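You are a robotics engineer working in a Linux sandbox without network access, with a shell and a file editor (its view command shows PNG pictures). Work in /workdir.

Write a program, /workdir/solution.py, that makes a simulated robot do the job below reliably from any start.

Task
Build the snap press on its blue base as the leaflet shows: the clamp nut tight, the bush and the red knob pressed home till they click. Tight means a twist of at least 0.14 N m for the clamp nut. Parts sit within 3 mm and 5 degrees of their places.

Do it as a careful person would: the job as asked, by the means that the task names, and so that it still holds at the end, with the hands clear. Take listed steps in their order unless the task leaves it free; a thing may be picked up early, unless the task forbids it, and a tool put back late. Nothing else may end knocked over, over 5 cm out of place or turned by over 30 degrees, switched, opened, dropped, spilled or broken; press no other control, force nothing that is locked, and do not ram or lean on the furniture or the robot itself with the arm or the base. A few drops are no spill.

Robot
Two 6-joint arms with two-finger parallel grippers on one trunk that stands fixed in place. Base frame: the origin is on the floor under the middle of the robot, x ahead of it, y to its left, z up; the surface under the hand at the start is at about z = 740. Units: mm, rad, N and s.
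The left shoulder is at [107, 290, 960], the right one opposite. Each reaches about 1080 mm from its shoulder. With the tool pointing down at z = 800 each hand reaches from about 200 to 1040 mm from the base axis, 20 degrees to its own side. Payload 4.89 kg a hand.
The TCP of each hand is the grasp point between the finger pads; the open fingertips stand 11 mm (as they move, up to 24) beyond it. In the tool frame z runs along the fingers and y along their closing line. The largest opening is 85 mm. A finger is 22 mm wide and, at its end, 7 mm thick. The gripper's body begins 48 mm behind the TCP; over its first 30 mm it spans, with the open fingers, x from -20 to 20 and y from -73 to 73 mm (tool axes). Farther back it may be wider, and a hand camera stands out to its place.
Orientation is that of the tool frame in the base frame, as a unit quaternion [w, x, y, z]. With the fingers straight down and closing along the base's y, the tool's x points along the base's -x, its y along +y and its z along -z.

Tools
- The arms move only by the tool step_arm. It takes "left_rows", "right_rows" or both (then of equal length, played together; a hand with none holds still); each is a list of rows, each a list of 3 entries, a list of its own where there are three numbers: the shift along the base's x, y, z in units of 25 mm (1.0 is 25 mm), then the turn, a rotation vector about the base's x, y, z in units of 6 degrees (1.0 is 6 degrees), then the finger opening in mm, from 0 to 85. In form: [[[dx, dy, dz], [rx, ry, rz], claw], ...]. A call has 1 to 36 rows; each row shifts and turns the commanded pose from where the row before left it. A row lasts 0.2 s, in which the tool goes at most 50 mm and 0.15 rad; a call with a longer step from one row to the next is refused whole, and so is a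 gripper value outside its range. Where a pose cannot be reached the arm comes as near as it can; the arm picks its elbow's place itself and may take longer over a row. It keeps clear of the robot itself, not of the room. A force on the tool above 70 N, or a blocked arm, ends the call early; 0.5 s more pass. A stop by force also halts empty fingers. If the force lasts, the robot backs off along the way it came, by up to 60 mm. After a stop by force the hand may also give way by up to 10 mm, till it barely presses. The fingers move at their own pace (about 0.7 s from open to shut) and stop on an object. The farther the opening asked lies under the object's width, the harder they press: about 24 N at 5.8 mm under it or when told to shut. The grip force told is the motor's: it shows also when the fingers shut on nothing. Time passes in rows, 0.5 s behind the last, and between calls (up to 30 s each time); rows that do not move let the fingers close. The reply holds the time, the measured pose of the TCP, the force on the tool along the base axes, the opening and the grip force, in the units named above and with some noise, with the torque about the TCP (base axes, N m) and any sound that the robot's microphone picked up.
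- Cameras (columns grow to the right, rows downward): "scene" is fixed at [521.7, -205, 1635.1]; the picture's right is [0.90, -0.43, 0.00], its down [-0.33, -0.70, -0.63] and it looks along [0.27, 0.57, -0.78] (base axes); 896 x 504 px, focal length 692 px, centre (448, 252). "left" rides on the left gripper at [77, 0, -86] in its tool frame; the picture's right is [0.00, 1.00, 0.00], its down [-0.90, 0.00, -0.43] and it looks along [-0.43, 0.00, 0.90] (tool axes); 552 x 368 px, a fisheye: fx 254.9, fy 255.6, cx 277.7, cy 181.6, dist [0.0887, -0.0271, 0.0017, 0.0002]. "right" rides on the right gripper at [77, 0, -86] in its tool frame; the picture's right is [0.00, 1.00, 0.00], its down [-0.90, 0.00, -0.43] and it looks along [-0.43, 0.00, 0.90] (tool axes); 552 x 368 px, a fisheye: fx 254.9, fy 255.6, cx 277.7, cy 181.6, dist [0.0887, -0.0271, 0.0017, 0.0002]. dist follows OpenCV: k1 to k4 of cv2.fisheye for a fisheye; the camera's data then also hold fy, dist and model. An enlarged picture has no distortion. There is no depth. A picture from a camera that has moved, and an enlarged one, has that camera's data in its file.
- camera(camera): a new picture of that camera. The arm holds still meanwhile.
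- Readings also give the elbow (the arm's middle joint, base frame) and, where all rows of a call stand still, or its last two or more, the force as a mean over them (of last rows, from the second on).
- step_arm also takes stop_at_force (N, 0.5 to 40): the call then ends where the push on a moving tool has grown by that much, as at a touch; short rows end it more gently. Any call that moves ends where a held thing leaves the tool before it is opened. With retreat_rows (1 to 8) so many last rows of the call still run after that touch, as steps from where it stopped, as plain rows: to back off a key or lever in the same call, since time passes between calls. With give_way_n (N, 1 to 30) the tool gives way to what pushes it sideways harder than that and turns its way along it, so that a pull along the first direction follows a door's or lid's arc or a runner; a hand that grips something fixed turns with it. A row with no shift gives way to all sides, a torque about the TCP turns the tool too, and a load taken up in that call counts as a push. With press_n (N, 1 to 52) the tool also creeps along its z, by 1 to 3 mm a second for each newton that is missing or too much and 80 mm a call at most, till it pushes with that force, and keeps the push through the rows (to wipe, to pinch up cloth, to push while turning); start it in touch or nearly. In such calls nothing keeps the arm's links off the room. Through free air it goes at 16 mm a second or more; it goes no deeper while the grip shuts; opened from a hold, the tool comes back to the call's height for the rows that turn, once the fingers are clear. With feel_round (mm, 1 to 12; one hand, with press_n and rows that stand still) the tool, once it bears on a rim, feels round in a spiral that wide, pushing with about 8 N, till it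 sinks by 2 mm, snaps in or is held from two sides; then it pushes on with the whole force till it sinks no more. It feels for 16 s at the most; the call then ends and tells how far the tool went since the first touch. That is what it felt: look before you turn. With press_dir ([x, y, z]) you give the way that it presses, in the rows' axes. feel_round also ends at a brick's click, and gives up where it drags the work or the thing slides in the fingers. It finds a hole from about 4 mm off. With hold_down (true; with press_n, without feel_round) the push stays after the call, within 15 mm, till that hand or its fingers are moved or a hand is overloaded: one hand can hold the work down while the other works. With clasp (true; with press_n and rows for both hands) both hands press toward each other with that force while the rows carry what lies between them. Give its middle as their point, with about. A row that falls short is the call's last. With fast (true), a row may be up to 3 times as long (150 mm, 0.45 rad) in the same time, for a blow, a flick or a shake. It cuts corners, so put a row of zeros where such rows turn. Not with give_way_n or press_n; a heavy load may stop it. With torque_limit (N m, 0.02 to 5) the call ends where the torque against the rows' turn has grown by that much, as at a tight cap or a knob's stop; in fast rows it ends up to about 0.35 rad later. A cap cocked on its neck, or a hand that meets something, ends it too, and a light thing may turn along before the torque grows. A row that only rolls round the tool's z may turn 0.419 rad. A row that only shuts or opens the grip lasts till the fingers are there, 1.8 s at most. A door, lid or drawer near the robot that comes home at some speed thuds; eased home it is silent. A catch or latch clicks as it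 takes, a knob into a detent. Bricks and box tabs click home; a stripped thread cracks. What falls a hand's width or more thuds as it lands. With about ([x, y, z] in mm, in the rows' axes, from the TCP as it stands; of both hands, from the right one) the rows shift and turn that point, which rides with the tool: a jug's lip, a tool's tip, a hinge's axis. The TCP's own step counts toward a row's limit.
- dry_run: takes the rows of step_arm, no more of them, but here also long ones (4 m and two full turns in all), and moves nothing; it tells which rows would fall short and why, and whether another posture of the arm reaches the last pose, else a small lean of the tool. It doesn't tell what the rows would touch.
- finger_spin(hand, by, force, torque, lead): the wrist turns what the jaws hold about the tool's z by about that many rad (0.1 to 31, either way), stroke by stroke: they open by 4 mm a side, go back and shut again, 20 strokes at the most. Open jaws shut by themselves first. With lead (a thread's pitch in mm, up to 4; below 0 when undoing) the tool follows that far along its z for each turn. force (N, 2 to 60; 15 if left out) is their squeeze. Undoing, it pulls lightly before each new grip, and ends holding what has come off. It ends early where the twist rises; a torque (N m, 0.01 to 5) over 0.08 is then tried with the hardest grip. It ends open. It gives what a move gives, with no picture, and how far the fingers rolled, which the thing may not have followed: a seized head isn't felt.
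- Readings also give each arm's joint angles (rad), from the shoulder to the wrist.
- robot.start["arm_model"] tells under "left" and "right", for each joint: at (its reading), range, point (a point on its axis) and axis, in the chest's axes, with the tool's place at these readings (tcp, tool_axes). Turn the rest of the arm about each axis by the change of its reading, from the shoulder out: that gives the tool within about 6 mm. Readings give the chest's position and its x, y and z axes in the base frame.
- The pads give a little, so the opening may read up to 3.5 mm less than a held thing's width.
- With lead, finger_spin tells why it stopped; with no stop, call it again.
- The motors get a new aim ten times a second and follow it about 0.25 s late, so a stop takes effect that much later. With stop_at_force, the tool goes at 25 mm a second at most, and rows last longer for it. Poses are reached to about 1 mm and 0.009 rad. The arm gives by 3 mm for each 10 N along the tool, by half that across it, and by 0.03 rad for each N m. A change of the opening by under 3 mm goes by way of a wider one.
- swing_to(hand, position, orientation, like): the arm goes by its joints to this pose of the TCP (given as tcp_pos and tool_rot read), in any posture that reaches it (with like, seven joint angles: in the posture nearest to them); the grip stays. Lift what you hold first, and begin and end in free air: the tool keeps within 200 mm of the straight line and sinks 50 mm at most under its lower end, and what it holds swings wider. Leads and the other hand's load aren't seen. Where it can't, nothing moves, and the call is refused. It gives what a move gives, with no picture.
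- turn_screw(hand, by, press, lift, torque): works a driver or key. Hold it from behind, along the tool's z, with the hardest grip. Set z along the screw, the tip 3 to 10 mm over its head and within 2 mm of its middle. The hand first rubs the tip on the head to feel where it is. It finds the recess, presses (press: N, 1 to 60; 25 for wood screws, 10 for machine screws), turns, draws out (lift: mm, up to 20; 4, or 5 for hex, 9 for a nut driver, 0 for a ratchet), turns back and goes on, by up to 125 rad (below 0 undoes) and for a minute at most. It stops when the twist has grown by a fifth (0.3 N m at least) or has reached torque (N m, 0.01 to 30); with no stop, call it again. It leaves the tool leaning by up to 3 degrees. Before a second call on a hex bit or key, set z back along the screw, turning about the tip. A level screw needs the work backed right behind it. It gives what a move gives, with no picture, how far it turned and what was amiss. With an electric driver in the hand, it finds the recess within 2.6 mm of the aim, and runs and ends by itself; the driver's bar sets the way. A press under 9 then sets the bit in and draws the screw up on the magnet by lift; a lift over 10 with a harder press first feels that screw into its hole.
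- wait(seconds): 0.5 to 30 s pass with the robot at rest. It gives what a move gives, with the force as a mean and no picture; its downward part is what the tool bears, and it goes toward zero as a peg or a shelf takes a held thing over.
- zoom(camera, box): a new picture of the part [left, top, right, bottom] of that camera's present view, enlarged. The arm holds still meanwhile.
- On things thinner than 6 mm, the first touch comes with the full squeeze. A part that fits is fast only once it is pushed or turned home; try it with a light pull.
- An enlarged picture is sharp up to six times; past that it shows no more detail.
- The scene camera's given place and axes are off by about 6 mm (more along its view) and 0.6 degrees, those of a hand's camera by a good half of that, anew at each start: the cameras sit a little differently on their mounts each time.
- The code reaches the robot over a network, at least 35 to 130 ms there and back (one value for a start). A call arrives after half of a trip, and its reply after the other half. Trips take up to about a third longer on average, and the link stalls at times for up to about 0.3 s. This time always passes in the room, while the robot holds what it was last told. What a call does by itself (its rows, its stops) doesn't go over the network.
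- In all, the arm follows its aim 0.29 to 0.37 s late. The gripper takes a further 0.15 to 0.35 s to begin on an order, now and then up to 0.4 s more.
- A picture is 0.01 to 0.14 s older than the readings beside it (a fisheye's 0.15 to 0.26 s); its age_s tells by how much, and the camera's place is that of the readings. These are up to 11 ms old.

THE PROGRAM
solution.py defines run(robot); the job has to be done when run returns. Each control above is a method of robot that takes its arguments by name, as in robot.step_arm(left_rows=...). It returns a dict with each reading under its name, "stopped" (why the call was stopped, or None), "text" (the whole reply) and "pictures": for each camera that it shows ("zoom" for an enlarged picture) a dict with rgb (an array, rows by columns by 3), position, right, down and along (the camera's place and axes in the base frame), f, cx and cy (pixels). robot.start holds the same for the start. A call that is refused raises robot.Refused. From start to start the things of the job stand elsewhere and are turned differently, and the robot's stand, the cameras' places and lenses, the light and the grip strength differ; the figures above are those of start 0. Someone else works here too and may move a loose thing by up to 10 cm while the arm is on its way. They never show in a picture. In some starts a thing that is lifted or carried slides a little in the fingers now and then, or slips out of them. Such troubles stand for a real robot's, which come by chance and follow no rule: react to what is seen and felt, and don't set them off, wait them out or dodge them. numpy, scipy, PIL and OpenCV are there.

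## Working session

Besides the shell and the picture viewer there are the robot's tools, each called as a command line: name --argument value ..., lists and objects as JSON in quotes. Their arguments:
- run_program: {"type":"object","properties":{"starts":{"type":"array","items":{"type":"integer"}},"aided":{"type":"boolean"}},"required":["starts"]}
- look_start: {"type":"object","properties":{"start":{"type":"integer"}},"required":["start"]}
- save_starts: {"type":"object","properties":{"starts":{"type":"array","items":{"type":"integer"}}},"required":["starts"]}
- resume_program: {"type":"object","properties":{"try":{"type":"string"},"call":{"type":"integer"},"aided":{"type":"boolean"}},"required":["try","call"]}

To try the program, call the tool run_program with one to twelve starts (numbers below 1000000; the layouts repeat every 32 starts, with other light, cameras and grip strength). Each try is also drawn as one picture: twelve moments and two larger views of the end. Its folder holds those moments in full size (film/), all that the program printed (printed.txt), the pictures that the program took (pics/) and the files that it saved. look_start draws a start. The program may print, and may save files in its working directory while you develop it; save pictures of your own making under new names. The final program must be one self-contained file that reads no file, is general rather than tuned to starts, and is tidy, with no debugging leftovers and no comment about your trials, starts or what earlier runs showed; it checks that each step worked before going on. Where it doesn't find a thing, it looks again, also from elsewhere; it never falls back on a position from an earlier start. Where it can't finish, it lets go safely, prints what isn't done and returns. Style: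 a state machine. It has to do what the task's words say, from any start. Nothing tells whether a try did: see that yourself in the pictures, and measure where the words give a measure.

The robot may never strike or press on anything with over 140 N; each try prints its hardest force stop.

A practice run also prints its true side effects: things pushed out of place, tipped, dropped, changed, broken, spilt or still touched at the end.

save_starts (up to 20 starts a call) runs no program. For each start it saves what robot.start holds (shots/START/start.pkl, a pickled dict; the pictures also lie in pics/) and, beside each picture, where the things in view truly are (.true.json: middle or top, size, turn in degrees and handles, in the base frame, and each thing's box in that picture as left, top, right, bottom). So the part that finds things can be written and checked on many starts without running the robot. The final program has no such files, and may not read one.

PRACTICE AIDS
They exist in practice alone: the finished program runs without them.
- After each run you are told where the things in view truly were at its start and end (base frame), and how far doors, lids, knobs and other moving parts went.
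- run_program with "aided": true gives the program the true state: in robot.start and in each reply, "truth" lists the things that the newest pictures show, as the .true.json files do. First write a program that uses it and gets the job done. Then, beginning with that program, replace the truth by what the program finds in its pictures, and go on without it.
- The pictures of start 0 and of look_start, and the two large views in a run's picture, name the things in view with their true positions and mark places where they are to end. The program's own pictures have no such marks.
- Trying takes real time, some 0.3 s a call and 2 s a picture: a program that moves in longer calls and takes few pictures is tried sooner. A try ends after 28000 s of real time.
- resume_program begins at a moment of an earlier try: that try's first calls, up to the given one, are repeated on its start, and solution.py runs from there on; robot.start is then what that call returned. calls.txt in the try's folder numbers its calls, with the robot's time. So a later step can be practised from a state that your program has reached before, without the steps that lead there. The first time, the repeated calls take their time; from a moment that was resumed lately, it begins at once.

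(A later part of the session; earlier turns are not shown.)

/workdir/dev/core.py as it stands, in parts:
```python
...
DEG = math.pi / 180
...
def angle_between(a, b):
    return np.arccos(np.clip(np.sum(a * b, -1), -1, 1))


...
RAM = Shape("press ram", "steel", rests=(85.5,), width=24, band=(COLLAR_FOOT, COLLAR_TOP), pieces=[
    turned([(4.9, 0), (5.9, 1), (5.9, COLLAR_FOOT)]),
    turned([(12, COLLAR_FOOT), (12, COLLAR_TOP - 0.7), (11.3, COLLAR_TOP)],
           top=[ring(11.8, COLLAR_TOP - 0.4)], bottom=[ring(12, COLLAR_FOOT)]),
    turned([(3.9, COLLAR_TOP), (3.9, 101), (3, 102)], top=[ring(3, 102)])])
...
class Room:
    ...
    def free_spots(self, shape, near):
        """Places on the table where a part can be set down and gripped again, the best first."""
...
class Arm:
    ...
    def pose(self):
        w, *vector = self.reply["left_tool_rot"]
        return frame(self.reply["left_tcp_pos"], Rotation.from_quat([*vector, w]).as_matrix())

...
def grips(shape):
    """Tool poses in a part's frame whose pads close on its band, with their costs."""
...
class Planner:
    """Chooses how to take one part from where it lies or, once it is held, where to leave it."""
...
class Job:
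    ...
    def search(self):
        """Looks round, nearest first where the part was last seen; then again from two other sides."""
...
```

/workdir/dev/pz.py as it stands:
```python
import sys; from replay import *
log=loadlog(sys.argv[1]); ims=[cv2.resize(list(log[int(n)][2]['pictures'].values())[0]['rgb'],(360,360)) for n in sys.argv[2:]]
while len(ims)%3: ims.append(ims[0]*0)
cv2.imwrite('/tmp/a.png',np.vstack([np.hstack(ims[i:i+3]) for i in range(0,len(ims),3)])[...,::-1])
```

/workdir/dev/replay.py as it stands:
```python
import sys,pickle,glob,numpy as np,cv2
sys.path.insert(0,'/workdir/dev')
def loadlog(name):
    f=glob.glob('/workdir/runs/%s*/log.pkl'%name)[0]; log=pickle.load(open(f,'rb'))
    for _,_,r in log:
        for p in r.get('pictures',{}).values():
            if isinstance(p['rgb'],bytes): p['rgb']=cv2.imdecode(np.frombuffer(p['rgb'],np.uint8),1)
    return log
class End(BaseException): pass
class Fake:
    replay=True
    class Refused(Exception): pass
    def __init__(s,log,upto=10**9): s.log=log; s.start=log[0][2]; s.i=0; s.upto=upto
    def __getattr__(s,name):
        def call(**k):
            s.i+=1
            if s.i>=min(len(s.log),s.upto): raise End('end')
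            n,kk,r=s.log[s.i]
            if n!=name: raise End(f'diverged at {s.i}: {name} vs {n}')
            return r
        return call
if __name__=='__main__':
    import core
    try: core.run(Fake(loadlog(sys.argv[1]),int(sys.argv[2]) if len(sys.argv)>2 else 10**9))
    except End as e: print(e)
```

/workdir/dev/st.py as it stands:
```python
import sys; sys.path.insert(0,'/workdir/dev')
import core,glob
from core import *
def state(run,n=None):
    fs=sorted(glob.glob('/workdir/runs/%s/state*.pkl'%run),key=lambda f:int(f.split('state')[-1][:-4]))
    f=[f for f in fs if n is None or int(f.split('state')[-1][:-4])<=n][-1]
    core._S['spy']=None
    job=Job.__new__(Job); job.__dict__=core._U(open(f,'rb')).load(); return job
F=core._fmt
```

run_program --starts '[39,40,41,42,43,44,45,46,47,48]' --aided true

```text
start 39: the program ran to its end; ended at 695 s after 298 calls; force stops 0; side effects: none; picture: runs/033_start39/film.png
truly, at the start (base frame, mm): lower die middle [624.0, 288.0, 748.0], turned -52.0 degrees; column spacer middle [643.0, 351.0, 763.0], turned 104.0 degrees; press head middle [742.0, 235.0, 753.0], turned 152.0 degrees; return spring middle [696.0, 393.0, 755.0], turned -49.0 degrees; press ram middle [838.0, 531.0, 795.0], turned -76.0 degrees; clamp nut middle [671.0, 462.0, 748.0], turned 157.0 degrees; guide bush middle [720.0, 570.0, 754.0], turned 170.0 degrees; palm knob middle [859.0, 161.0, 755.0], turned -87.0 degrees; form slice middle [668.0, -3.0, 750.0], turned -97.0 degrees; form neck middle [722.0, 82.0, 759.0], turned -90.0 degrees; form slice middle [667.0, -123.0, 750.0], turned -91.0 degrees; form slice middle [772.0, -3.0, 750.0], turned -90.0 degrees; neck disc middle [832.0, 82.0,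 744.0], turned -90.0 degrees; form slice middle [778.0, -123.0, 750.0], turned -84.0 degrees; column collar middle [657.0, -218.0, 745.0], turned -90.0 degrees; form slice middle [886.0, -3.0, 750.0], turned -83.0 degrees
truly, at the end (base frame, mm): lower die middle [777.0, 397.0, 764.0], turned -67.0 degrees; column spacer middle [777.0, 313.0, 779.0], turned 119.0 degrees; press head middle [777.0, 355.0, 814.0], turned -90.0 degrees; return spring middle [777.0, 398.0, 851.0], turned -19.0 degrees; press ram middle [777.0, 398.0, 839.0], turned -31.0 degrees; clamp nut middle [777.0, 312.0, 836.0], turned 174.0 degrees; guide bush middle [777.0, 397.0, 821.0], turned 139.0 degrees; palm knob middle [777.0, 399.0, 891.0], turned -102.0 degrees; form neck middle [722.0, 82.0, 759.0], turned -90.0 degrees; form slice middle [668.0, -3.0, 750.0], turned -97.0 degrees; neck disc middle [832.0, 82.0, 744.0], turned -90.0 degrees
the press is built
real 830 cpu 110

start 40: the program ran to its end; ended at 815 s after 352 calls; force stops 0; side effects: none; picture: runs/033_start40/film.png
truly, at the start (base frame, mm): lower die middle [417.0, 505.0, 748.0], turned 112.0 degrees; column spacer middle [557.0, 450.0, 763.0], turned -69.0 degrees; press head middle [729.0, 382.0, 753.0], turned -72.0 degrees; return spring middle [524.0, 382.0, 755.0], turned -75.0 degrees; press ram middle [567.0, 590.0, 795.0], turned -79.0 degrees; clamp nut middle [687.0, 552.0, 748.0], turned 61.0 degrees; guide bush middle [719.0, 614.0, 754.0], turned -43.0 degrees; palm knob middle [625.0, 243.0, 755.0], turned -32.0 degrees; form slice middle [518.0, 47.0, 750.0], turned -97.0 degrees; form neck middle [572.0, 132.0, 759.0], turned -90.0 degrees; form slice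 middle [622.0, 47.0, 750.0], turned -90.0 degrees; form slice middle [517.0, -73.0, 750.0], turned -91.0 degrees; neck disc middle [682.0, 132.0, 744.0], turned -90.0 degrees; form slice middle [628.0, -73.0, 750.0], turned -84.0 degrees; column collar middle [507.0, -168.0, 745.0], turned -90.0 degrees; form slice middle [736.0, 47.0, 750.0], turned -83.0 degrees
truly, at the end (base frame, mm): lower die middle [627.0, 447.0, 764.0], turned 127.0 degrees; column spacer middle [627.0, 362.0, 779.0], turned -75.0 degrees; press head middle [627.0, 405.0, 814.0], turned -90.0 degrees; return spring middle [627.0, 448.0, 851.0], turned 0.0 degrees; press ram middle [627.0, 447.0, 839.0], turned -61.0 degrees; clamp nut middle [627.0, 362.0, 836.0], turned 38.0 degrees; guide bush middle [627.0, 447.0, 821.0], turned -105.0 degrees; palm knob middle [627.0, 448.0, 891.0], turned -2.0 degrees; form neck middle [572.0, 132.0, 759.0], turned -90.0 degrees; form slice middle [518.0, 47.0, 750.0], turned -97.0 degrees; column collar middle [507.0, -168.0, 745.0], turned -90.0 degrees; neck disc middle [682.0, 132.0, 744.0], turned -90.0 degrees; form slice middle [622.0, 47.0, 750.0], turned -90.0 degrees; form slice middle [627.0, -353.0, 750.0], turned -93.0 degrees; form foot middle [627.0, -213.0, 762.0], turned -90.0 degrees
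setback: the guide bush left the fingers
setback: the guide bush left the fingers
the press is built
real 940 cpu 135

start 41: the program ran to its end; ended at 799 s after 345 calls; force stops 0; side effects: none; picture: runs/033_start41/film.png
truly, at the start (base frame, mm): lower die middle [521.0, 191.0, 748.0], turned 2.0 degrees; column spacer middle [618.0, 162.0, 763.0], turned 111.0 degrees; press head middle [804.0, 207.0, 753.0], turned 46.0 degrees; return spring middle [692.0, 427.0, 755.0], turned 133.0 degrees; press ram middle [772.0, 466.0, 795.0], turned -81.0 degrees; clamp nut middle [626.0, 322.0, 748.0], turned -10.0 degrees; guide bush middle [730.0, 326.0, 770.0], turned 8.0 degrees; palm knob middle [734.0, 99.0, 755.0], turned 49.0 degrees; form slice middle [618.0, -53.0, 750.0], turned -97.0 degrees; form neck middle [672.0, 32.0, 759.0], turned -90.0 degrees; form slice middle [617.0, -173.0, 750.0], turned -91.0 degrees; form slice middle [722.0, -53.0, 750.0], turned -90.0 degrees
truly, at the end (base frame, mm): lower die middle [727.0, 347.0, 764.0], turned 2.0 degrees; column spacer middle [727.0, 262.0, 779.0], turned 171.0 degrees; press head middle [727.0, 305.0, 814.0], turned -90.0 degrees; return spring middle [728.0, 348.0, 851.0], turned 165.0 degrees; press ram middle [728.0, 348.0, 839.0], turned -96.0 degrees; clamp nut middle [727.0, 262.0, 836.0], turned -14.0 degrees; guide bush middle [727.0, 347.0, 821.0], turned 82.0 degrees; palm knob middle [728.0, 349.0, 891.0], turned 139.0 degrees; form neck middle [672.0, 32.0, 759.0], turned -90.0 degrees; column collar middle [607.0, -268.0, 745.0], turned -90.0 degrees; ram block middle [796.0, 470.0, 757.0], turned 9.0 degrees
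the press is built
real 922 cpu 122

start 42: the program ran to its end; ended at 981 s after 473 calls; force stops 0; side effects: none; picture: runs/033_start42/film.png
truly, at the start (base frame, mm): lower die middle [680.0, 527.0, 748.0], turned 164.0 degrees; column spacer middle [612.0, 533.0, 763.0], turned -177.0 degrees; press head middle [538.0, 249.0, 753.0], turned -1.0 degrees; return spring middle [604.0, 195.0, 755.0], turned 179.0 degrees; press ram middle [747.0, 531.0, 795.0], turned -100.0 degrees; clamp nut middle [816.0, 299.0, 748.0], turned 136.0 degrees; guide bush middle [638.0, 416.0, 754.0], turned 152.0 degrees; palm knob middle [538.0, 351.0, 755.0], turned -119.0 degrees; form slice middle [618.0, -3.0, 750.0], turned -97.0 degrees; form neck middle [672.0, 82.0, 759.0], turned -90.0 degrees
truly, at the end (base frame, mm): lower die middle [727.0, 397.0, 764.0], turned 135.0 degrees; column spacer middle [727.0, 311.0, 779.0], turned -117.0 degrees; press head middle [727.0, 355.0, 814.0], turned -90.0 degrees; return spring middle [726.0, 398.0, 851.0], turned -47.0 degrees; press ram middle [727.0, 398.0, 839.0], turned -158.0 degrees; clamp nut middle [727.0, 312.0, 836.0], turned 121.0 degrees; guide bush middle [727.0, 397.0, 821.0], turned -180.0 degrees; palm knob middle [727.0, 399.0, 891.0], turned 105.0 degrees; form neck middle [672.0, 82.0, 759.0], turned -90.0 degrees; form slice middle [618.0, -3.0, 750.0], turned -97.0 degrees; column collar middle [607.0, -218.0, 745.0], turned -90.0 degrees; neck disc middle [782.0, 82.0, 744.0], turned -90.0 degrees; ram block middle [772.0, 527.0, 757.0], turned -10.0 degrees
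setback: the return spring left the fingers
setback: the return spring is not on its seat
setback: the palm knob left the fingers
the press is built
real 1119 cpu 159

start 43: the program ran to its end; ended at 965 s after 347 calls; force stops 0; side effects: none; picture: runs/033_start43/film.png
truly, at the start (base frame, mm): lower die middle [546.0, 501.0, 748.0], turned -133.0 degrees; column spacer middle [630.0, 263.0, 763.0], turned -163.0 degrees; press head middle [818.0, 235.0, 753.0], turned 23.0 degrees; return spring middle [602.0, 188.0, 755.0], turned -6.0 degrees; press ram middle [679.0, 553.0, 795.0], turned -115.0 degrees; clamp nut middle [750.0, 141.0, 748.0], turned 37.0 degrees; guide bush middle [843.0, 484.0, 754.0], turned -12.0 degrees; palm knob middle [601.0, 442.0, 755.0], turned -12.0 degrees; form slice middle [618.0, -3.0, 750.0], turned -97.0 degrees; form neck middle [672.0, 82.0, 759.0], turned -90.0 degrees; form slice middle [617.0, -123.0, 750.0], turned -91.0 degrees; form slice middle [722.0, -3.0, 750.0], turned -90.0 degrees
truly, at the end (base frame, mm): lower die middle [727.0, 397.0, 764.0], turned -147.0 degrees; column spacer middle [727.0, 312.0, 779.0], turned -82.0 degrees; press head middle [727.0, 355.0, 815.0], turned -90.0 degrees; return spring middle [841.0, 487.0, 751.0], turned 113.0 degrees; press ram middle [727.0, 397.0, 823.0], turned -27.0 degrees; clamp nut middle [727.0, 312.0, 836.0], turned 49.0 degrees; guide bush middle [727.0, 397.0, 821.0], turned -42.0 degrees; palm knob middle [601.0, 442.0, 755.0], turned -12.0 degrees; form neck middle [672.0, 82.0, 759.0], turned -90.0 degrees; form slice middle [618.0, -3.0, 750.0], turned -97.0 degrees; ram block middle [702.0, 543.0, 757.0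], turned -25.0 degrees; column collar middle [607.0, -218.0, 745.0], turned -90.0 degrees; neck disc middle [782.0, 82.0, 744.0], turned -90.0 degrees
setback: the press ram is not on its seat
setback: there is no room to grip the press ram
setback: there is no room to grip the press ram
setback: there is no room to grip the press ram
setback: there is no room to grip the press ram
setback: there is no room to grip the press ram
setback: there is no room to grip the press ram
setback: there is no room to grip the press ram
setback: there is no room to grip the press ram
not done: the return spring
not done: the press ram
not done: the palm knob
real 1180 cpu 277

start 44: the program ran to its end; ended at 826 s after 336 calls; force stops 0; side effects: none; picture: runs/033_start44/film.png
truly, at the start (base frame, mm): lower die middle [766.0, 515.0, 748.0], turned -1.0 degrees; column spacer middle [756.0, 112.0, 763.0], turned -113.0 degrees; press head middle [737.0, 289.0, 753.0], turned -75.0 degrees; return spring middle [466.0, 150.0, 755.0], turned 99.0 degrees; press ram middle [633.0, 485.0, 795.0], turned -119.0 degrees; clamp nut middle [445.0, 341.0, 748.0], turned -103.0 degrees; guide bush middle [628.0, 287.0, 770.0], turned -24.0 degrees; palm knob middle [637.0, 157.0, 755.0], turned -12.0 degrees; form neck middle [572.0, 32.0, 759.0], turned -90.0 degrees; form slice middle [518.0, -53.0, 750.0], turned -97.0 degrees; neck disc middle [682.0, 32.0, 744.0], turned -90.0 degrees; form slice middle [622.0, -53.0, 750.0], turned -90.0 degrees; form slice middle [736.0, -53.0, 750.0], turned -83.0 degrees; form slice middle [517.0, -173.0, 750.0], turned -91.0 degrees; form slice middle [628.0, -173.0, 750.0], turned -84.0 degrees; form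 slice middle [735.0, -173.0, 750.0], turned -92.0 degrees
truly, at the end (base frame, mm): lower die middle [627.0, 347.0, 764.0], turned -77.0 degrees; column spacer middle [627.0, 262.0, 779.0], turned -23.0 degrees; press head middle [627.0, 305.0, 814.0], turned -90.0 degrees; return spring middle [628.0, 348.0, 851.0], turned -155.0 degrees; press ram middle [627.0, 348.0, 839.0], turned -43.0 degrees; clamp nut middle [627.0, 262.0, 836.0], turned -117.0 degrees; guide bush middle [627.0, 347.0, 821.0], turned -105.0 degrees; palm knob middle [627.0, 349.0, 891.0], turned -42.0 degrees; column collar middle [507.0, -268.0, 745.0], turned -90.0 degrees; form slice middle [517.0, -173.0, 750.0], turned -91.0 degrees; ram block middle [655.0, 473.0, 757.0], turned -29.0 degrees; form neck middle [572.0, 32.0, 759.0], turned -90.0 degrees; form foot middle [627.0, -313.0, 762.0], turned -90.0 degrees
the press is built
real 938 cpu 130

start 45: the program ran to its end; ended at 851 s after 348 calls; force stops 0; side effects: none; picture: runs/033_start45/film.png
truly, at the start (base frame, mm): lower die middle [687.0, 263.0, 748.0], turned -118.0 degrees; column spacer middle [694.0, 406.0, 763.0], turned -71.0 degrees; press head middle [872.0, 360.0, 753.0], turned -90.0 degrees; return spring middle [570.0, 375.0, 755.0], turned 141.0 degrees; press ram middle [758.0, 501.0, 795.0], turned -88.0 degrees; clamp nut middle [885.0, 248.0, 748.0], turned 18.0 degrees; guide bush middle [811.0, 322.0, 770.0], turned 27.0 degrees; palm knob middle [798.0, 169.0, 755.0], turned -108.0 degrees; form slice middle [668.0, -3.0, 750.0], turned -97.0 degrees; form neck middle [722.0, 82.0, 759.0], turned -90.0 degrees; form slice middle [667.0, -123.0, 750.0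], turned -91.0 degrees; form slice middle [772.0, -3.0, 750.0], turned -90.0 degrees; form slice middle [778.0, -123.0, 750.0], turned -84.0 degrees; column collar middle [657.0, -218.0, 745.0], turned -90.0 degrees; neck disc middle [832.0, 82.0, 744.0], turned -90.0 degrees
truly, at the end (base frame, mm): lower die middle [777.0, 397.0, 764.0], turned -103.0 degrees; column spacer middle [777.0, 312.0, 779.0], turned -57.0 degrees; press head middle [777.0, 355.0, 814.0], turned -90.0 degrees; return spring middle [775.0, 397.0, 851.0], turned -174.0 degrees; press ram middle [777.0, 397.0, 839.0], turned 19.0 degrees; clamp nut middle [777.0, 312.0, 836.0], turned 13.0 degrees; guide bush middle [777.0, 397.0, 821.0], turned -20.0 degrees; palm knob middle [777.0, 398.0, 891.0], turned -32.0 degrees; form neck middle [722.0, 82.0, 759.0], turned -90.0 degrees; ram block middle [783.0, 502.0, 757.0], turned 2.0 degrees; form slice middle [668.0, -3.0, 750.0], turned -97.0 degrees; neck disc middle [832.0, 82.0, 744.0], turned -90.0 degrees
setback: the clamp nut left the fingers
the press is built
real 954 cpu 141

start 46: the program ran to its end; ended at 718 s after 283 calls; force stops 0; side effects: none; picture: runs/033_start46/film.png
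truly, at the start (base frame, mm): lower die middle [594.0, 319.0, 748.0], turned 118.0 degrees; column spacer middle [549.0, 231.0, 763.0], turned 56.0 degrees; press head middle [769.0, 239.0, 753.0], turned -86.0 degrees; return spring middle [731.0, 85.0, 755.0], turned -75.0 degrees; press ram middle [672.0, 520.0, 795.0], turned -122.0 degrees; clamp nut middle [651.0, 135.0, 748.0], turned 100.0 degrees; guide bush middle [668.0, 211.0, 752.0], turned -34.0 degrees; palm knob middle [454.0, 236.0, 755.0], turned 129.0 degrees; form neck middle [622.0, 32.0, 759.0], turned -90.0 degrees; form slice middle [568.0, -53.0, 750.0], turned -97.0 degrees; form slice middle [672.0, -53.0, 750.0], turned -90.0 degrees; neck disc middle [732.0, 32.0, 744.0], turned -90.0 degrees; form slice middle [567.0, -173.0, 750.0], turned -91.0 degrees; form slice middle [678.0, -173.0, 750.0], turned -84.0 degrees; form slice middle [786.0, -53.0, 750.0], turned -83.0 degrees; column collar middle [557.0, -268.0, 745.0], turned -90.0 degrees
truly, at the end (base frame, mm): lower die middle [677.0, 347.0, 764.0], turned 118.0 degrees; column spacer middle [678.0, 262.0, 779.0], turned 101.0 degrees; press head middle [677.0, 305.0, 814.0], turned -90.0 degrees; return spring middle [677.0, 348.0, 851.0], turned 0.0 degrees; press ram middle [677.0, 347.0, 839.0], turned -78.0 degrees; clamp nut middle [677.0, 262.0, 836.0], turned 105.0 degrees; guide bush middle [677.0, 347.0, 821.0], turned 59.0 degrees; palm knob middle [677.0, 348.0, 891.0], turned 70.0 degrees; column collar middle [557.0, -268.0, 745.0], turned -90.0 degrees; form neck middle [622.0, 32.0, 759.0], turned -90.0 degrees; ram block middle [693.0, 507.0, 757.0], turned -32.0 degrees; form slice middle [567.0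, -173.0, 750.0], turned -91.0 degrees
the press is built
real 837 cpu 111

start 47: the program ran to its end; ended at 758 s after 304 calls; force stops 0; side effects: none; picture: runs/033_start47/film.png
truly, at the start (base frame, mm): lower die middle [628.0, 520.0, 748.0], turned 118.0 degrees; column spacer middle [644.0, 219.0, 763.0], turned -11.0 degrees; press head middle [811.0, 348.0, 753.0], turned -87.0 degrees; return spring middle [482.0, 228.0, 755.0], turned 111.0 degrees; press ram middle [717.0, 492.0, 795.0], turned -81.0 degrees; clamp nut middle [527.0, 153.0, 748.0], turned -5.0 degrees; guide bush middle [743.0, 315.0, 754.0], turned -45.0 degrees; palm knob middle [743.0, 214.0, 755.0], turned 113.0 degrees; form slice middle [568.0, -3.0, 750.0], turned -97.0 degrees; form neck middle [622.0, 82.0, 759.0], turned -90.0 degrees; form slice middle [672.0, -3.0, 750.0], turned -90.0 degrees; form slice middle [568.0, -123.0, 750.0], turned -91.0 degrees; neck disc middle [732.0, 82.0, 744.0], turned -90.0 degrees; form slice middle [679.0, -123.0, 750.0], turned -84.0 degrees; form slice middle [786.0, -3.0, 750.0], turned -83.0 degrees; column collar middle [557.0, -218.0, 745.0], turned -90.0 degrees
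truly, at the end (base frame, mm): lower die middle [677.0, 397.0, 764.0], turned 59.0 degrees; column spacer middle [677.0, 312.0, 779.0], turned 64.0 degrees; press head middle [677.0, 355.0, 814.0], turned -90.0 degrees; return spring middle [677.0, 398.0, 851.0], turned -159.0 degrees; press ram middle [677.0, 398.0, 839.0], turned -6.0 degrees; clamp nut middle [677.0, 312.0, 836.0], turned -5.0 degrees; guide bush middle [677.0, 397.0, 821.0], turned -30.0 degrees; palm knob middle [677.0, 399.0, 891.0], turned 158.0 degrees; form neck middle [622.0, 82.0, 759.0], turned -90.0 degrees; column collar middle [557.0, -218.0, 745.0], turned -90.0 degrees; form slice middle [568.0, -3.0, 750.0], turned -97.0 degrees; neck disc middle [732.0, 82.0, 744.0], turned -90.0 degrees; form slice middle [568.0, -123.0, 750.0], turned -91.0 degrees; ram block middle [742.0, 496.0, 757.0], turned 9.0 degrees
the press is built
real 877 cpu 123

start 48: the program ran to its end; ended at 924 s after 397 calls; force stops 0; side effects: none; picture: runs/033_start48/film.png
truly, at the start (base frame, mm): lower die middle [761.0, 201.0, 748.0], turned -126.0 degrees; column spacer middle [796.0, 285.0, 763.0], turned 50.0 degrees; press head middle [646.0, 423.0, 753.0], turned -142.0 degrees; return spring middle [811.0, 538.0, 755.0], turned 165.0 degrees; press ram middle [885.0, 578.0, 795.0], turned -76.0 degrees; clamp nut middle [938.0, 247.0, 748.0], turned 14.0 degrees; guide bush middle [827.0, 464.0, 770.0], turned 134.0 degrees; palm knob middle [621.0, 270.0, 755.0], turned -135.0 degrees; form slice middle [718.0, 47.0, 750.0], turned -97.0 degrees; form slice middle [717.0, -73.0, 750.0], turned -91.0 degrees; form neck middle [772.0, 132.0, 759.0], turned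 -90.0 degrees
truly, at the end (base frame, mm): lower die middle [827.0, 447.0, 764.0], turned -51.0 degrees; column spacer middle [827.0, 362.0, 779.0], turned 125.0 degrees; press head middle [827.0, 405.0, 814.0], turned -90.0 degrees; return spring middle [826.0, 449.0, 851.0], turned 120.0 degrees; press ram middle [827.0, 448.0, 839.0], turned -73.0 degrees; clamp nut middle [827.0, 362.0, 836.0], turned 27.0 degrees; guide bush middle [827.0, 447.0, 821.0], turned 151.0 degrees; palm knob middle [827.0, 449.0, 891.0], turned -87.0 degrees; form neck middle [772.0, 132.0, 759.0], turned -90.0 degrees; form slice middle [718.0, 47.0, 750.0], turned -97.0 degrees; neck disc middle [882.0, 132.0, 744.0], turned -90.0 degrees; form slice middle [822.0, 47.0, 750.0], turned -90.0 degrees
the press is built
real 1051 cpu 152
```

```bash
cd /workdir; grep -E -v "== (choose|approach|pick)" runs/033_start43/trace.txt | sed -n '/accept guide bush/,$p' | cut -c1-230 | head -75; cat dev/tt.py
```

```text
[242 620s] == accept guide bush
[242 620s] plan return spring 14.00 False pick <601.6 187.8 774.3 t180.0 y105> goal <726.8 397.6 836.3 t1.8 y15> True place <727.0 398.7 870.0 t178.2 y-165>
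[244 632s] confirm return spring <601.7 187.8 740.5 t0.0 y0> 0.85 [0.09 0.01 0.  ]
[245 632s] plan return spring 14.00 False pick <601.7 187.8 774.3 t180.0 y105> goal <726.8 397.6 836.3 t1.8 y15> True place <727.0 398.7 870.0 t178.2 y-165>
[256 656s] == fit return spring
[258 661s] in hand return spring <726.5 397.8 847.4 t1.6 y15> 0.81 level/closing/up [-0.    0.01  0.05] swing 0.00 [0.8  0.81 0.75 0.7  0.75 0.69 0.69 0.72]
[262 667s]     step_arm [726.7, 398.2, 871.0] F [-0.4, -0.4, 0.6] gap 21.40 ['stopped in row 4 (left hand): TOUCH']
[262 667s] lowered 0.12 [ 0.29 -0.12  0.  ]
[264 669s] == check return spring
[268 677s] measure return spring <727.4 397.5 836.0 t1.5 y90> 0.85 off [ 0.55 -0.15 -0.23]
[268 677s] == accept return spring
[268 677s] plan press ram 14.00 False pick <678.4 547.9 843.6 t160.4 y90> goal <726.6 395.8 788.8 t1.8 y0> True place <733.1 398.9 887.8 t159.7 y179>
[270 683s] confirm press ram <678.8 553.0 744.5 t0.2 y-0> 0.76 [ 0.78 -0.3  -0.  ]
[271 683s] plan press ram 14.00 False pick <679.1 549.0 838.9 t160.2 y90> goal <726.6 395.8 788.8 t1.8 y0> True place <731.3 398.8 883.1 t159.7 y179>
[282 702s] == fit press ram
[284 708s] in hand press ram <734.9 397.0 866.4 t6.8 y-0> 0.33 level/closing/up [ -1.56   0.   -10.99] swing -6.71 [0.15 0.21 0.1  0.16 0.26 0.04 0.32 0.33]
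[288 714s]     step_arm [735.9, 400.0, 965.0] F [0.6, -0.1, 1.1] gap 22.60 ['stopped in row 8 (left hand): TOUCH']
[288 714s] lowered 71.55 [-0.04 -1.07  0.03]
[290 716s] in hand press ram <708.8 397.1 867.8 t12.8 y-0> 0.50 level/closing/up [ 0.   -0.03 -2.73] swing 12.60 [0.37 0.38 0.4  0.4  0.5  0.38 0.4  0.4 ]
[294 728s] lowered -3.00 [-0.11 -0.57  0.02]
[296 731s] == check press ram
[300 739s] measure press ram <726.3 394.8 772.8 t1.5 y90> 0.53 off [ -0.33  -1.02 -16.04]
[300 739s] SETBACK the press ram is not on its seat
[300 739s] == recover press ram
[302 742s] == review press ram
[306 749s] measure return spring <725.0 394.0 834.8 t3.4 y90> 0.43 off [-1.87 -3.59 -1.42]
[306 749s] == review press ram
[308 758s] confirm press ram <725.8 395.5 772.8 t1.5 y90> 0.73 [-0.46  0.73  0.03]
[309 758s] == make_room press ram
[309 758s] SETBACK there is no room to grip the press ram
[309 758s] == recover palm knob
[311 776s] == review palm knob
[313 786s] confirm press ram <725.5 395.5 772.8 t1.5 y90> 0.72 [-0.3  -0.02  0.03]
[314 786s] == make_room press ram
[314 786s] SETBACK there is no room to grip the press ram
[314 786s] == recover palm knob
[316 804s] == review palm knob
[318 814s] confirm press ram <725.4 395.8 772.9 t1.2 y90> 0.73 [-0.08  0.33  0.03]
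[319 814s] == make_room press ram
[319 814s] SETBACK there is no room to grip the press ram
[319 814s] == recover palm knob
[321 831s] == review palm knob
[323 840s] confirm press ram <725.4 396.2 772.9 t1.0 y90> 0.73 [-0.07  0.33  0.04]
[324 840s] == make_room press ram
[324 840s] SETBACK there is no room to grip the press ram
[324 840s] == recover palm knob
[326 856s] == review palm knob
[328 866s] confirm press ram <725.3 396.4 772.9 t0.8 y90> 0.74 [-0.02  0.27  0.03]
[329 866s] == make_room press ram
[329 866s] SETBACK there is no room to grip the press ram
[329 866s] == recover palm knob
[331 883s] == review palm knob
[333 893s] confirm press ram <725.5 396.8 773.0 t0.7 y90> 0.73 [0.16 0.33 0.03]
[334 893s] == make_room press ram
[334 893s] SETBACK there is no room to grip the press ram
[334 893s] == recover palm knob
[336 910s] == review palm knob
[338 919s] confirm press ram <725.6 396.9 773.0 t0.6 y90> 0.74 [0.13 0.13 0.03]
[339 919s] == make_room press ram
[339 919s] SETBACK there is no room to grip the press ram
[339 919s] == recover palm knob
[341 937s] == review palm knob
[343 945s] confirm press ram <725.8 397.2 773.0 t0.4 y90> 0.74 [0.16 0.33 0.02]
[344 945s] == make_room press ram
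[344 945s] SETBACK there is no room to grip the press ram
[344 945s] == give_up palm knob
[344 945s] == withdraw palm knob
[347 965s] TRUTH [('die', [727.0, 397.0, 764.0], 0), ('spacer', [727.0, 312.0, 779.0], 0), ('head', [727.0, 355.0, 815.0], 1), ('spring', [841.0, 487.0, 751.0], 90), ('ram', [727.0, 397.0, 823.0], 0), ('nut', [727.0, 312.0, 836.0]
import sys
from replay import *
log=loadlog(sys.argv[1]); a,b=int(sys.argv[2]),int(sys.argv[3]); names=sys.argv[4:]
last=None
for i in range(a,min(b+1,len(log))):
    n,k,r=log[i]
    T=[(t['name'].split()[-1],[int(v) for v in t['centre']],t['tilt'],[int(v) for v in t['foot_top_z']]) for t in r.get('truth',[]) if t['name'].split()[-1] in names]
    ex=[l for l in r.get('text','').split('\n') if l.startswith('heard')]
    if T!=last or ex: print(i,n,r.get('left_tcp_pos'),r.get('left_force'),ex,*T)
    last=T
```

```bash
cd /workdir && grep -E -v "== (choose|approach|pick)|plan|identify|confirm" runs/033_start42/trace.txt | sed -n '/accept guide bush/,/accept return spring/p' | cut -c1-200 | head -50
```

```text
[247 588s] == accept guide bush
[260 622s] SETBACK the return spring left the fingers
[260 622s] == recover return spring
[263 626s] == review return spring
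[263 626s] == search return spring
[281 652s] == fit return spring
[283 658s] in hand return spring <723.8 399.1 849.0 t2.4 y-45> 0.84 level/closing/up [ 0.    0.05 -0.13] swing 3.79 [0.77 0.78 0.78 0.84 0.79 0.81 0.75 0.74]
[287 663s]     step_arm [736.0, 389.5, 868.9] F [-0.4, -0.3, 1.3] gap 21.50 ['stopped in row 4 (left hand): TOUCH']
[287 663s] lowered -0.37 [ 0.24 -0.42  0.02]
[289 665s] == check return spring
[293 673s] measure return spring <728.3 395.6 835.5 t1.1 y90> 0.83 off [ 1.44 -2.2  -0.51]
[293 673s] SETBACK the return spring is not on its seat
[293 673s] == recover return spring
[295 676s] == review return spring
[311 707s] == fit return spring
[313 709s] in hand return spring <724.5 398.3 846.8 t2.1 y15> 0.76 level/closing/up [-0.    0.04 -0.7 ] swing 0.00 [0.76 0.76 0.71 0.71 0.65 0.65 0.62 0.6 ]
[317 714s] lowered -1.34 [ 0.46  0.71 -0.02]
[319 715s] in hand return spring <726.1 398.1 841.0 t2.1 y15> 0.78 level/closing/up [-0.    0.02  0.01] swing 0.00 [0.78 0.78 0.73 0.73 0.71 0.68 0.64 0.57]
[322 719s] lowered -1.33 [-0.95 -0.17 -0.  ]
[324 720s] in hand return spring <725.8 397.4 839.6 t2.1 y15> 0.77 level/closing/up [0.   0.02 0.03] swing 0.00 [0.77 0.77 0.73 0.73 0.72 0.69 0.64 0.57]
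[327 724s]     step_arm [726.5, 398.0, 869.3] F [-0.4, 0.6, 1.0] gap 21.60 ['stopped in row 4 (left hand): TOUCH']
[327 724s] lowered -0.99 [ 0.19 -0.84  0.03]
[329 725s] in hand return spring <727.1 397.3 842.2 t2.1 y15> 0.79 level/closing/up [ 0.    0.03 -0.  ] swing 0.00 [0.79 0.79 0.74 0.74 0.71 0.68 0.65 0.61]
[332 729s] lowered -1.30 [ 0.13  0.15 -0.  ]
[334 732s] == check return spring
[338 739s] measure return spring <727.7 397.6 833.7 t1.6 y90> 0.85 off [ 0.86 -0.27 -2.27]
[338 739s] == accept return spring
```

```bash
cd /workdir/dev && python3 tt.py 033_start43 268 302 ram spring | cut -c1-200; python3 - <<'EOF'
from replay import *
log=loadlog('033_start43')
for i in range(276,296):
    n,k,r=log[i]; print(i,n,r.get('left_tcp_pos'),r.get('left_finger_gap'),r.get('left_force'),len(k.get('left_rows',[])),[l for l in r.get('text','').split('\n') if l.startswith('heard')])
EOF
python3 pz.py 033_start43 270 284 290
```

```text
268 zoom None None [] ('spring', [727, 398, 851], 1, [836, 866]) ('ram', [679, 553, 795], 0, [744, 846])
282 step_arm [679.8, 548.6, 880.9] [0.1, -0.1, -1.0] [] ('spring', [727, 398, 851], 1, [836, 866]) ('ram', [680, 553, 822], 0, [771, 873])
283 step_arm [731.7, 400.3, 971.4] [0.9, 0.3, -2.0] [] ('spring', [727, 398, 851], 1, [836, 866]) ('ram', [727, 399, 913], 1, [861, 964])
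285 step_arm [736.1, 401.8, 977.5] [0.5, -0.6, -0.8] [] ('spring', [727, 398, 851], 1, [836, 866]) ('ram', [724, 400, 920], 7, [867, 973])
286 step_arm [736.3, 401.9, 975.2] [-0.1, 0.5, -1.3] [] ('spring', [727, 398, 851], 1, [836, 866]) ('ram', [724, 401, 917], 7, [865, 970])
287 step_arm [735.6, 401.2, 974.5] [-0.5, -0.2, 1.7] [] ('spring', [727, 398, 851], 1, [835, 866]) ('ram', [724, 400, 916], 7, [864, 969])
288 step_arm [735.9, 400.0, 965.0] [0.6, -0.1, 1.1] [] ('spring', [718, 398, 854], 30, [835, 873]) ('ram', [720, 399, 908], 13, [855, 962])
289 step_arm [735.8, 400.2, 973.1] [0.6, 0.4, -1.1] [] ('spring', [728, 398, 851], 1, [836, 866]) ('ram', [720, 399, 916], 13, [863, 969])
291 step_arm [730.0, 401.7, 974.6] [-0.5, 0.1, -1.6] [] ('spring', [884, 453, 768], 133, [747, 788]) ('ram', [727, 400, 916], 1, [864, 967])
292 step_arm [729.9, 401.4, 973.3] [0.3, -0.6, -0.5] [] ('spring', [845, 478, 751], 90, [736, 766]) ('ram', [727, 400, 914], 1, [863, 965])
293 step_arm [730.2, 397.8, 902.1] [-0.4, 4.1, 0.9] [] ('spring', [841, 487, 751], 90, [737, 764]) ('ram', [727, 397, 843], 1, [792, 894])
294 step_arm [730.1, 398.0, 894.5] [-0.4, 3.6, 1.4] [] ('spring', [841, 487, 751], 90, [737, 764]) ('ram', [727, 397, 835], 1, [784, 887])
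295 step_arm [730.2, 398.0, 894.5] [-0.3, 0.3, -0.2] [] ('spring', [841, 487, 751], 90, [737, 764]) ('ram', [727, 397, 823], 0, [772, 874])
276 step_arm [678.4, 549.5, 838.4] 38.0 [0.4, 0.0, -0.6] 2 []
277 step_arm [679.4, 548.8, 838.4] 38.0 [-0.5, -0.3, 0.2] 1 []
278 step_arm [679.3, 548.8, 838.3] 38.0 [0.0, -0.1, -0.2] 1 []
279 step_arm [678.2, 549.4, 839.1] 38.0 [-0.4, -0.7, 0.0] 1 []
280 step_arm [679.7, 548.7, 839.1] 38.0 [0.5, -1.4, -1.2] 1 []
281 step_arm [679.7, 548.7, 839.1] 23.6 [-0.1, 0.8, -0.8] 1 []
282 step_arm [679.8, 548.6, 880.9] 22.6 [0.1, -0.1, -1.0] 9 []
283 step_arm [731.7, 400.3, 971.4] 22.6 [0.9, 0.3, -2.0] 25 []
284 zoom None None None 0 []
285 step_arm [736.1, 401.8, 977.5] 22.6 [0.5, -0.6, -0.8] 3 []
286 step_arm [736.3, 401.9, 975.2] 22.6 [-0.1, 0.5, -1.3] 2 []
287 step_arm [735.6, 401.2, 974.5] 22.6 [-0.5, -0.2, 1.7] 1 []
288 step_arm [735.9, 400.0, 965.0] 22.6 [0.6, -0.1, 1.1] 36 []
289 step_arm [735.8, 400.2, 973.1] 22.6 [0.6, 0.4, -1.1] 2 []
290 zoom None None None 0 []
291 step_arm [730.0, 401.7, 974.6] 22.6 [-0.5, 0.1, -1.6] 3 []
292 step_arm [729.9, 401.4, 973.3] 22.6 [0.3, -0.6, -0.5] 1 []
293 step_arm [730.2, 397.8, 902.1] 22.6 [-0.4, 4.1, 0.9] 36 []
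294 step_arm [730.1, 398.0, 894.5] 22.6 [-0.4, 3.6, 1.4] 4 []
295 step_arm [730.2, 398.0, 894.5] 38.1 [-0.3, 0.3, -0.2] 1 []
```

View /tmp/a.png

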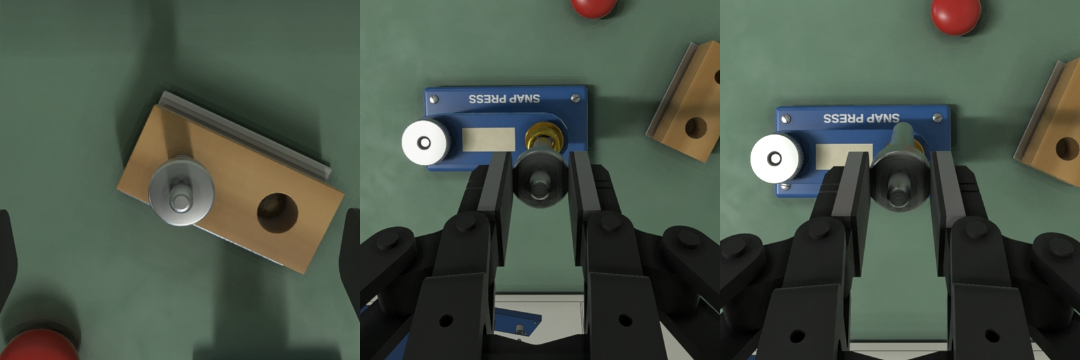

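```bash
cd /workdir/dev && grep -h "in hand" ../runs/02[4-9]*/trace.txt ../runs/03*/trace.txt | python3 -c "
import sys,re,collections,numpy as np
d=collections.defaultdict(list)
for l in sys.stdin:
    m=re.search(r'in hand (\w+ \w+) <.*?> ([\d.]+) level/closing/up \[(.*?)\] swing (\S+)',l)
    if m: d[m[1]].append((float(m[2]),float(m[3].split()[2]),float(m[4])))
for k,v in d.items():
    v=np.array(v); print(k,len(v),np.percentile(v[:,0],[0,5,25,50]).round(2),'up',np.sort(v[:,1])[:4],'low',[tuple(map(float,x)) for x in v[np.argsort(v[:,0])[:3]]])
"; cat > t16.py <<'EOF'
from st import *
job=state('033_start43',306); room=job.room; arm=job.arm; job.wanted=RAM
print({s.name:F(p) for s,p in room.things.items()})
p=Planner(room,RAM,arm)
ok=np.isfinite(p.costs.min(0)); print(ok.sum(), sorted(set((angle_between(p.grips[ok][:,:3,2],-Z)/DEG).round())))
print(sorted(set((angle_between(p.grips[:,:3,2],-Z)/DEG).round())))
print(room.free_spots(RAM,p.pose[:3,3])[:9:4])
EOF
python3 t16.py; cat t6.py
```

```text
lower die 51 [0.68 0.74 0.77 0.85] up [-10.51  -5.24  -0.29  -0.28] low [(0.68, -10.51, 0.06), (0.73, -0.23, 0.0), (0.74, 0.14, 0.0)]
column spacer 41 [0.75 0.78 0.82 0.84] up [-0.95 -0.77 -0.74 -0.71] low [(0.75, 0.29, 2.47), (0.78, -0.03, 0.0), (0.78, -0.77, 0.0)]
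press head 43 [0.62 0.64 0.69 0.73] up [-3.25 -2.51 -2.11 -1.52] low [(0.62, 0.16, 10.18), (0.62, -0.94, 2.26), (0.64, -2.11, -3.05)]
clamp nut 43 [0.36 0.68 0.72 0.74] up [-9.34 -0.98 -0.46 -0.26] low [(0.36, 7.1, 0.0), (0.66, -9.34, 0.0), (0.68, -0.98, -2.27)]
guide bush 114 [0.34 0.72 0.78 0.8 ] up [-1.3  -0.65 -0.64 -0.59] low [(0.34, 12.02, 0.0), (0.42, -1.3, 0.0), (0.67, 0.97, -22.12)]
return spring 68 [0.66 0.69 0.73 0.75] up [-3.41 -1.2  -1.08 -0.97] low [(0.66, -0.63, 0.35), (0.66, -0.77, -6.31), (0.67, -0.83, -9.47)]
press ram 36 [0.33 0.5  0.58 0.65] up [-10.99  -3.15  -2.73  -2.03] low [(0.33, -10.99, -6.71), (0.49, -2.03, 0.0), (0.5, -2.73, 12.6)]
palm knob 39 [0.66 0.7  0.77 0.79] up [-4.5  -3.78 -0.56 -0.52] low [(0.66, 0.14, -1.64), (0.7, 0.15, 0.0), (0.7, 0.05, 0.0)]
{'base': '<726.9 356.9 740.5 t0.0 y90>', 'ram block': '<700.5 542.4 740.5 t0.0 y-25>', 'palm knob': '<600.7 442.2 740.5 t0.0 y0>', 'lower die': '<727.2 396.6 756.6 t0.3 y90>', 'column spacer': '<726.6 312.1 756.3 t0.2 y90>', 'press head': '<726.5 354.3 801.7 t1.8 y90>', 'clamp nut': '<726.6 311.9 829.4 t0.3 y90>', 'guide bush': '<726.7 396.5 807.3 t2.2 y90>', 'return spring': '<725.0 394.0 834.8 t3.4 y90>', 'press ram': '<726.3 394.8 772.8 t1.5 y90>'}
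0 []
[np.float64(0.0), np.float64(10.0), np.float64(20.0), np.float64(30.0), np.float64(40.0), np.float64(50.0), np.float64(60.0), np.float64(70.0), np.float64(80.0), np.float64(90.0), np.float64(100.0), np.float64(110.0), np.float64(120.0), np.float64(130.0), np.float64(140.0), np.float64(150.0), np.float64(160.0), np.float64(170.0)]
[array([566.89, 316.86]), array([586.89, 256.86]), array([526.89, 336.86])]
from st import *
import time,copy
job=state('024_start1',230); room=job.room; arm=job.arm
base=dict(room.things)
for k,step in enumerate(STEPS):
    shape=step.shape
    for tilt in shape.rests:
        room.things={s:p for s,p in base.items() if s not in [x.shape for x in STEPS[k:]] or s is RAM and shape is not RAM and k<6}
        things=room.things
        if k>4: things[BUSH]=job.seat(STEPS[4])
        if k>5: things[SPRING]=job.seat(STEPS[5])
        if k>6: things[RAM]=job.seat(STEPS[6])
        room.fixed={BASE,*[x.shape for x in STEPS[:k]]}
        things[shape]=shape.resting((640,140),room.table,1.0,tilt)
        out=[]
        t=time.time()
        for _ in range(4):
            P=Planner(room,shape,arm)
            m=P.to(alike(shape,job.seat(step)),step.clear+12,step.lean*DEG,True) or P.to_table()
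            if not m: out.append('NONE'); break
            out.append('pick %.0f place %.0f -> %s'%(angle_between(m.tool[:3,2],-Z)/DEG,angle_between((m.goal@inverse(m.in_hand))[:3,2],-Z)/DEG,'SEAT' if m.to_seat else '%.0f'%(angle_between(m.goal[:3,2],Z)/DEG)))
            if m.to_seat: break
            tl=angle_between(m.goal[:3,2],Z)/DEG
            r=min(shape.rests,key=lambda r:abs(r-tl) if r<=tl+1 else 999)
            things[shape]=shape.resting(point(m.goal,shape.middle),room.table,heading(m.goal[:3,2]),r)
        print(shape.name,tilt,out,round(time.time()-t,1))
```

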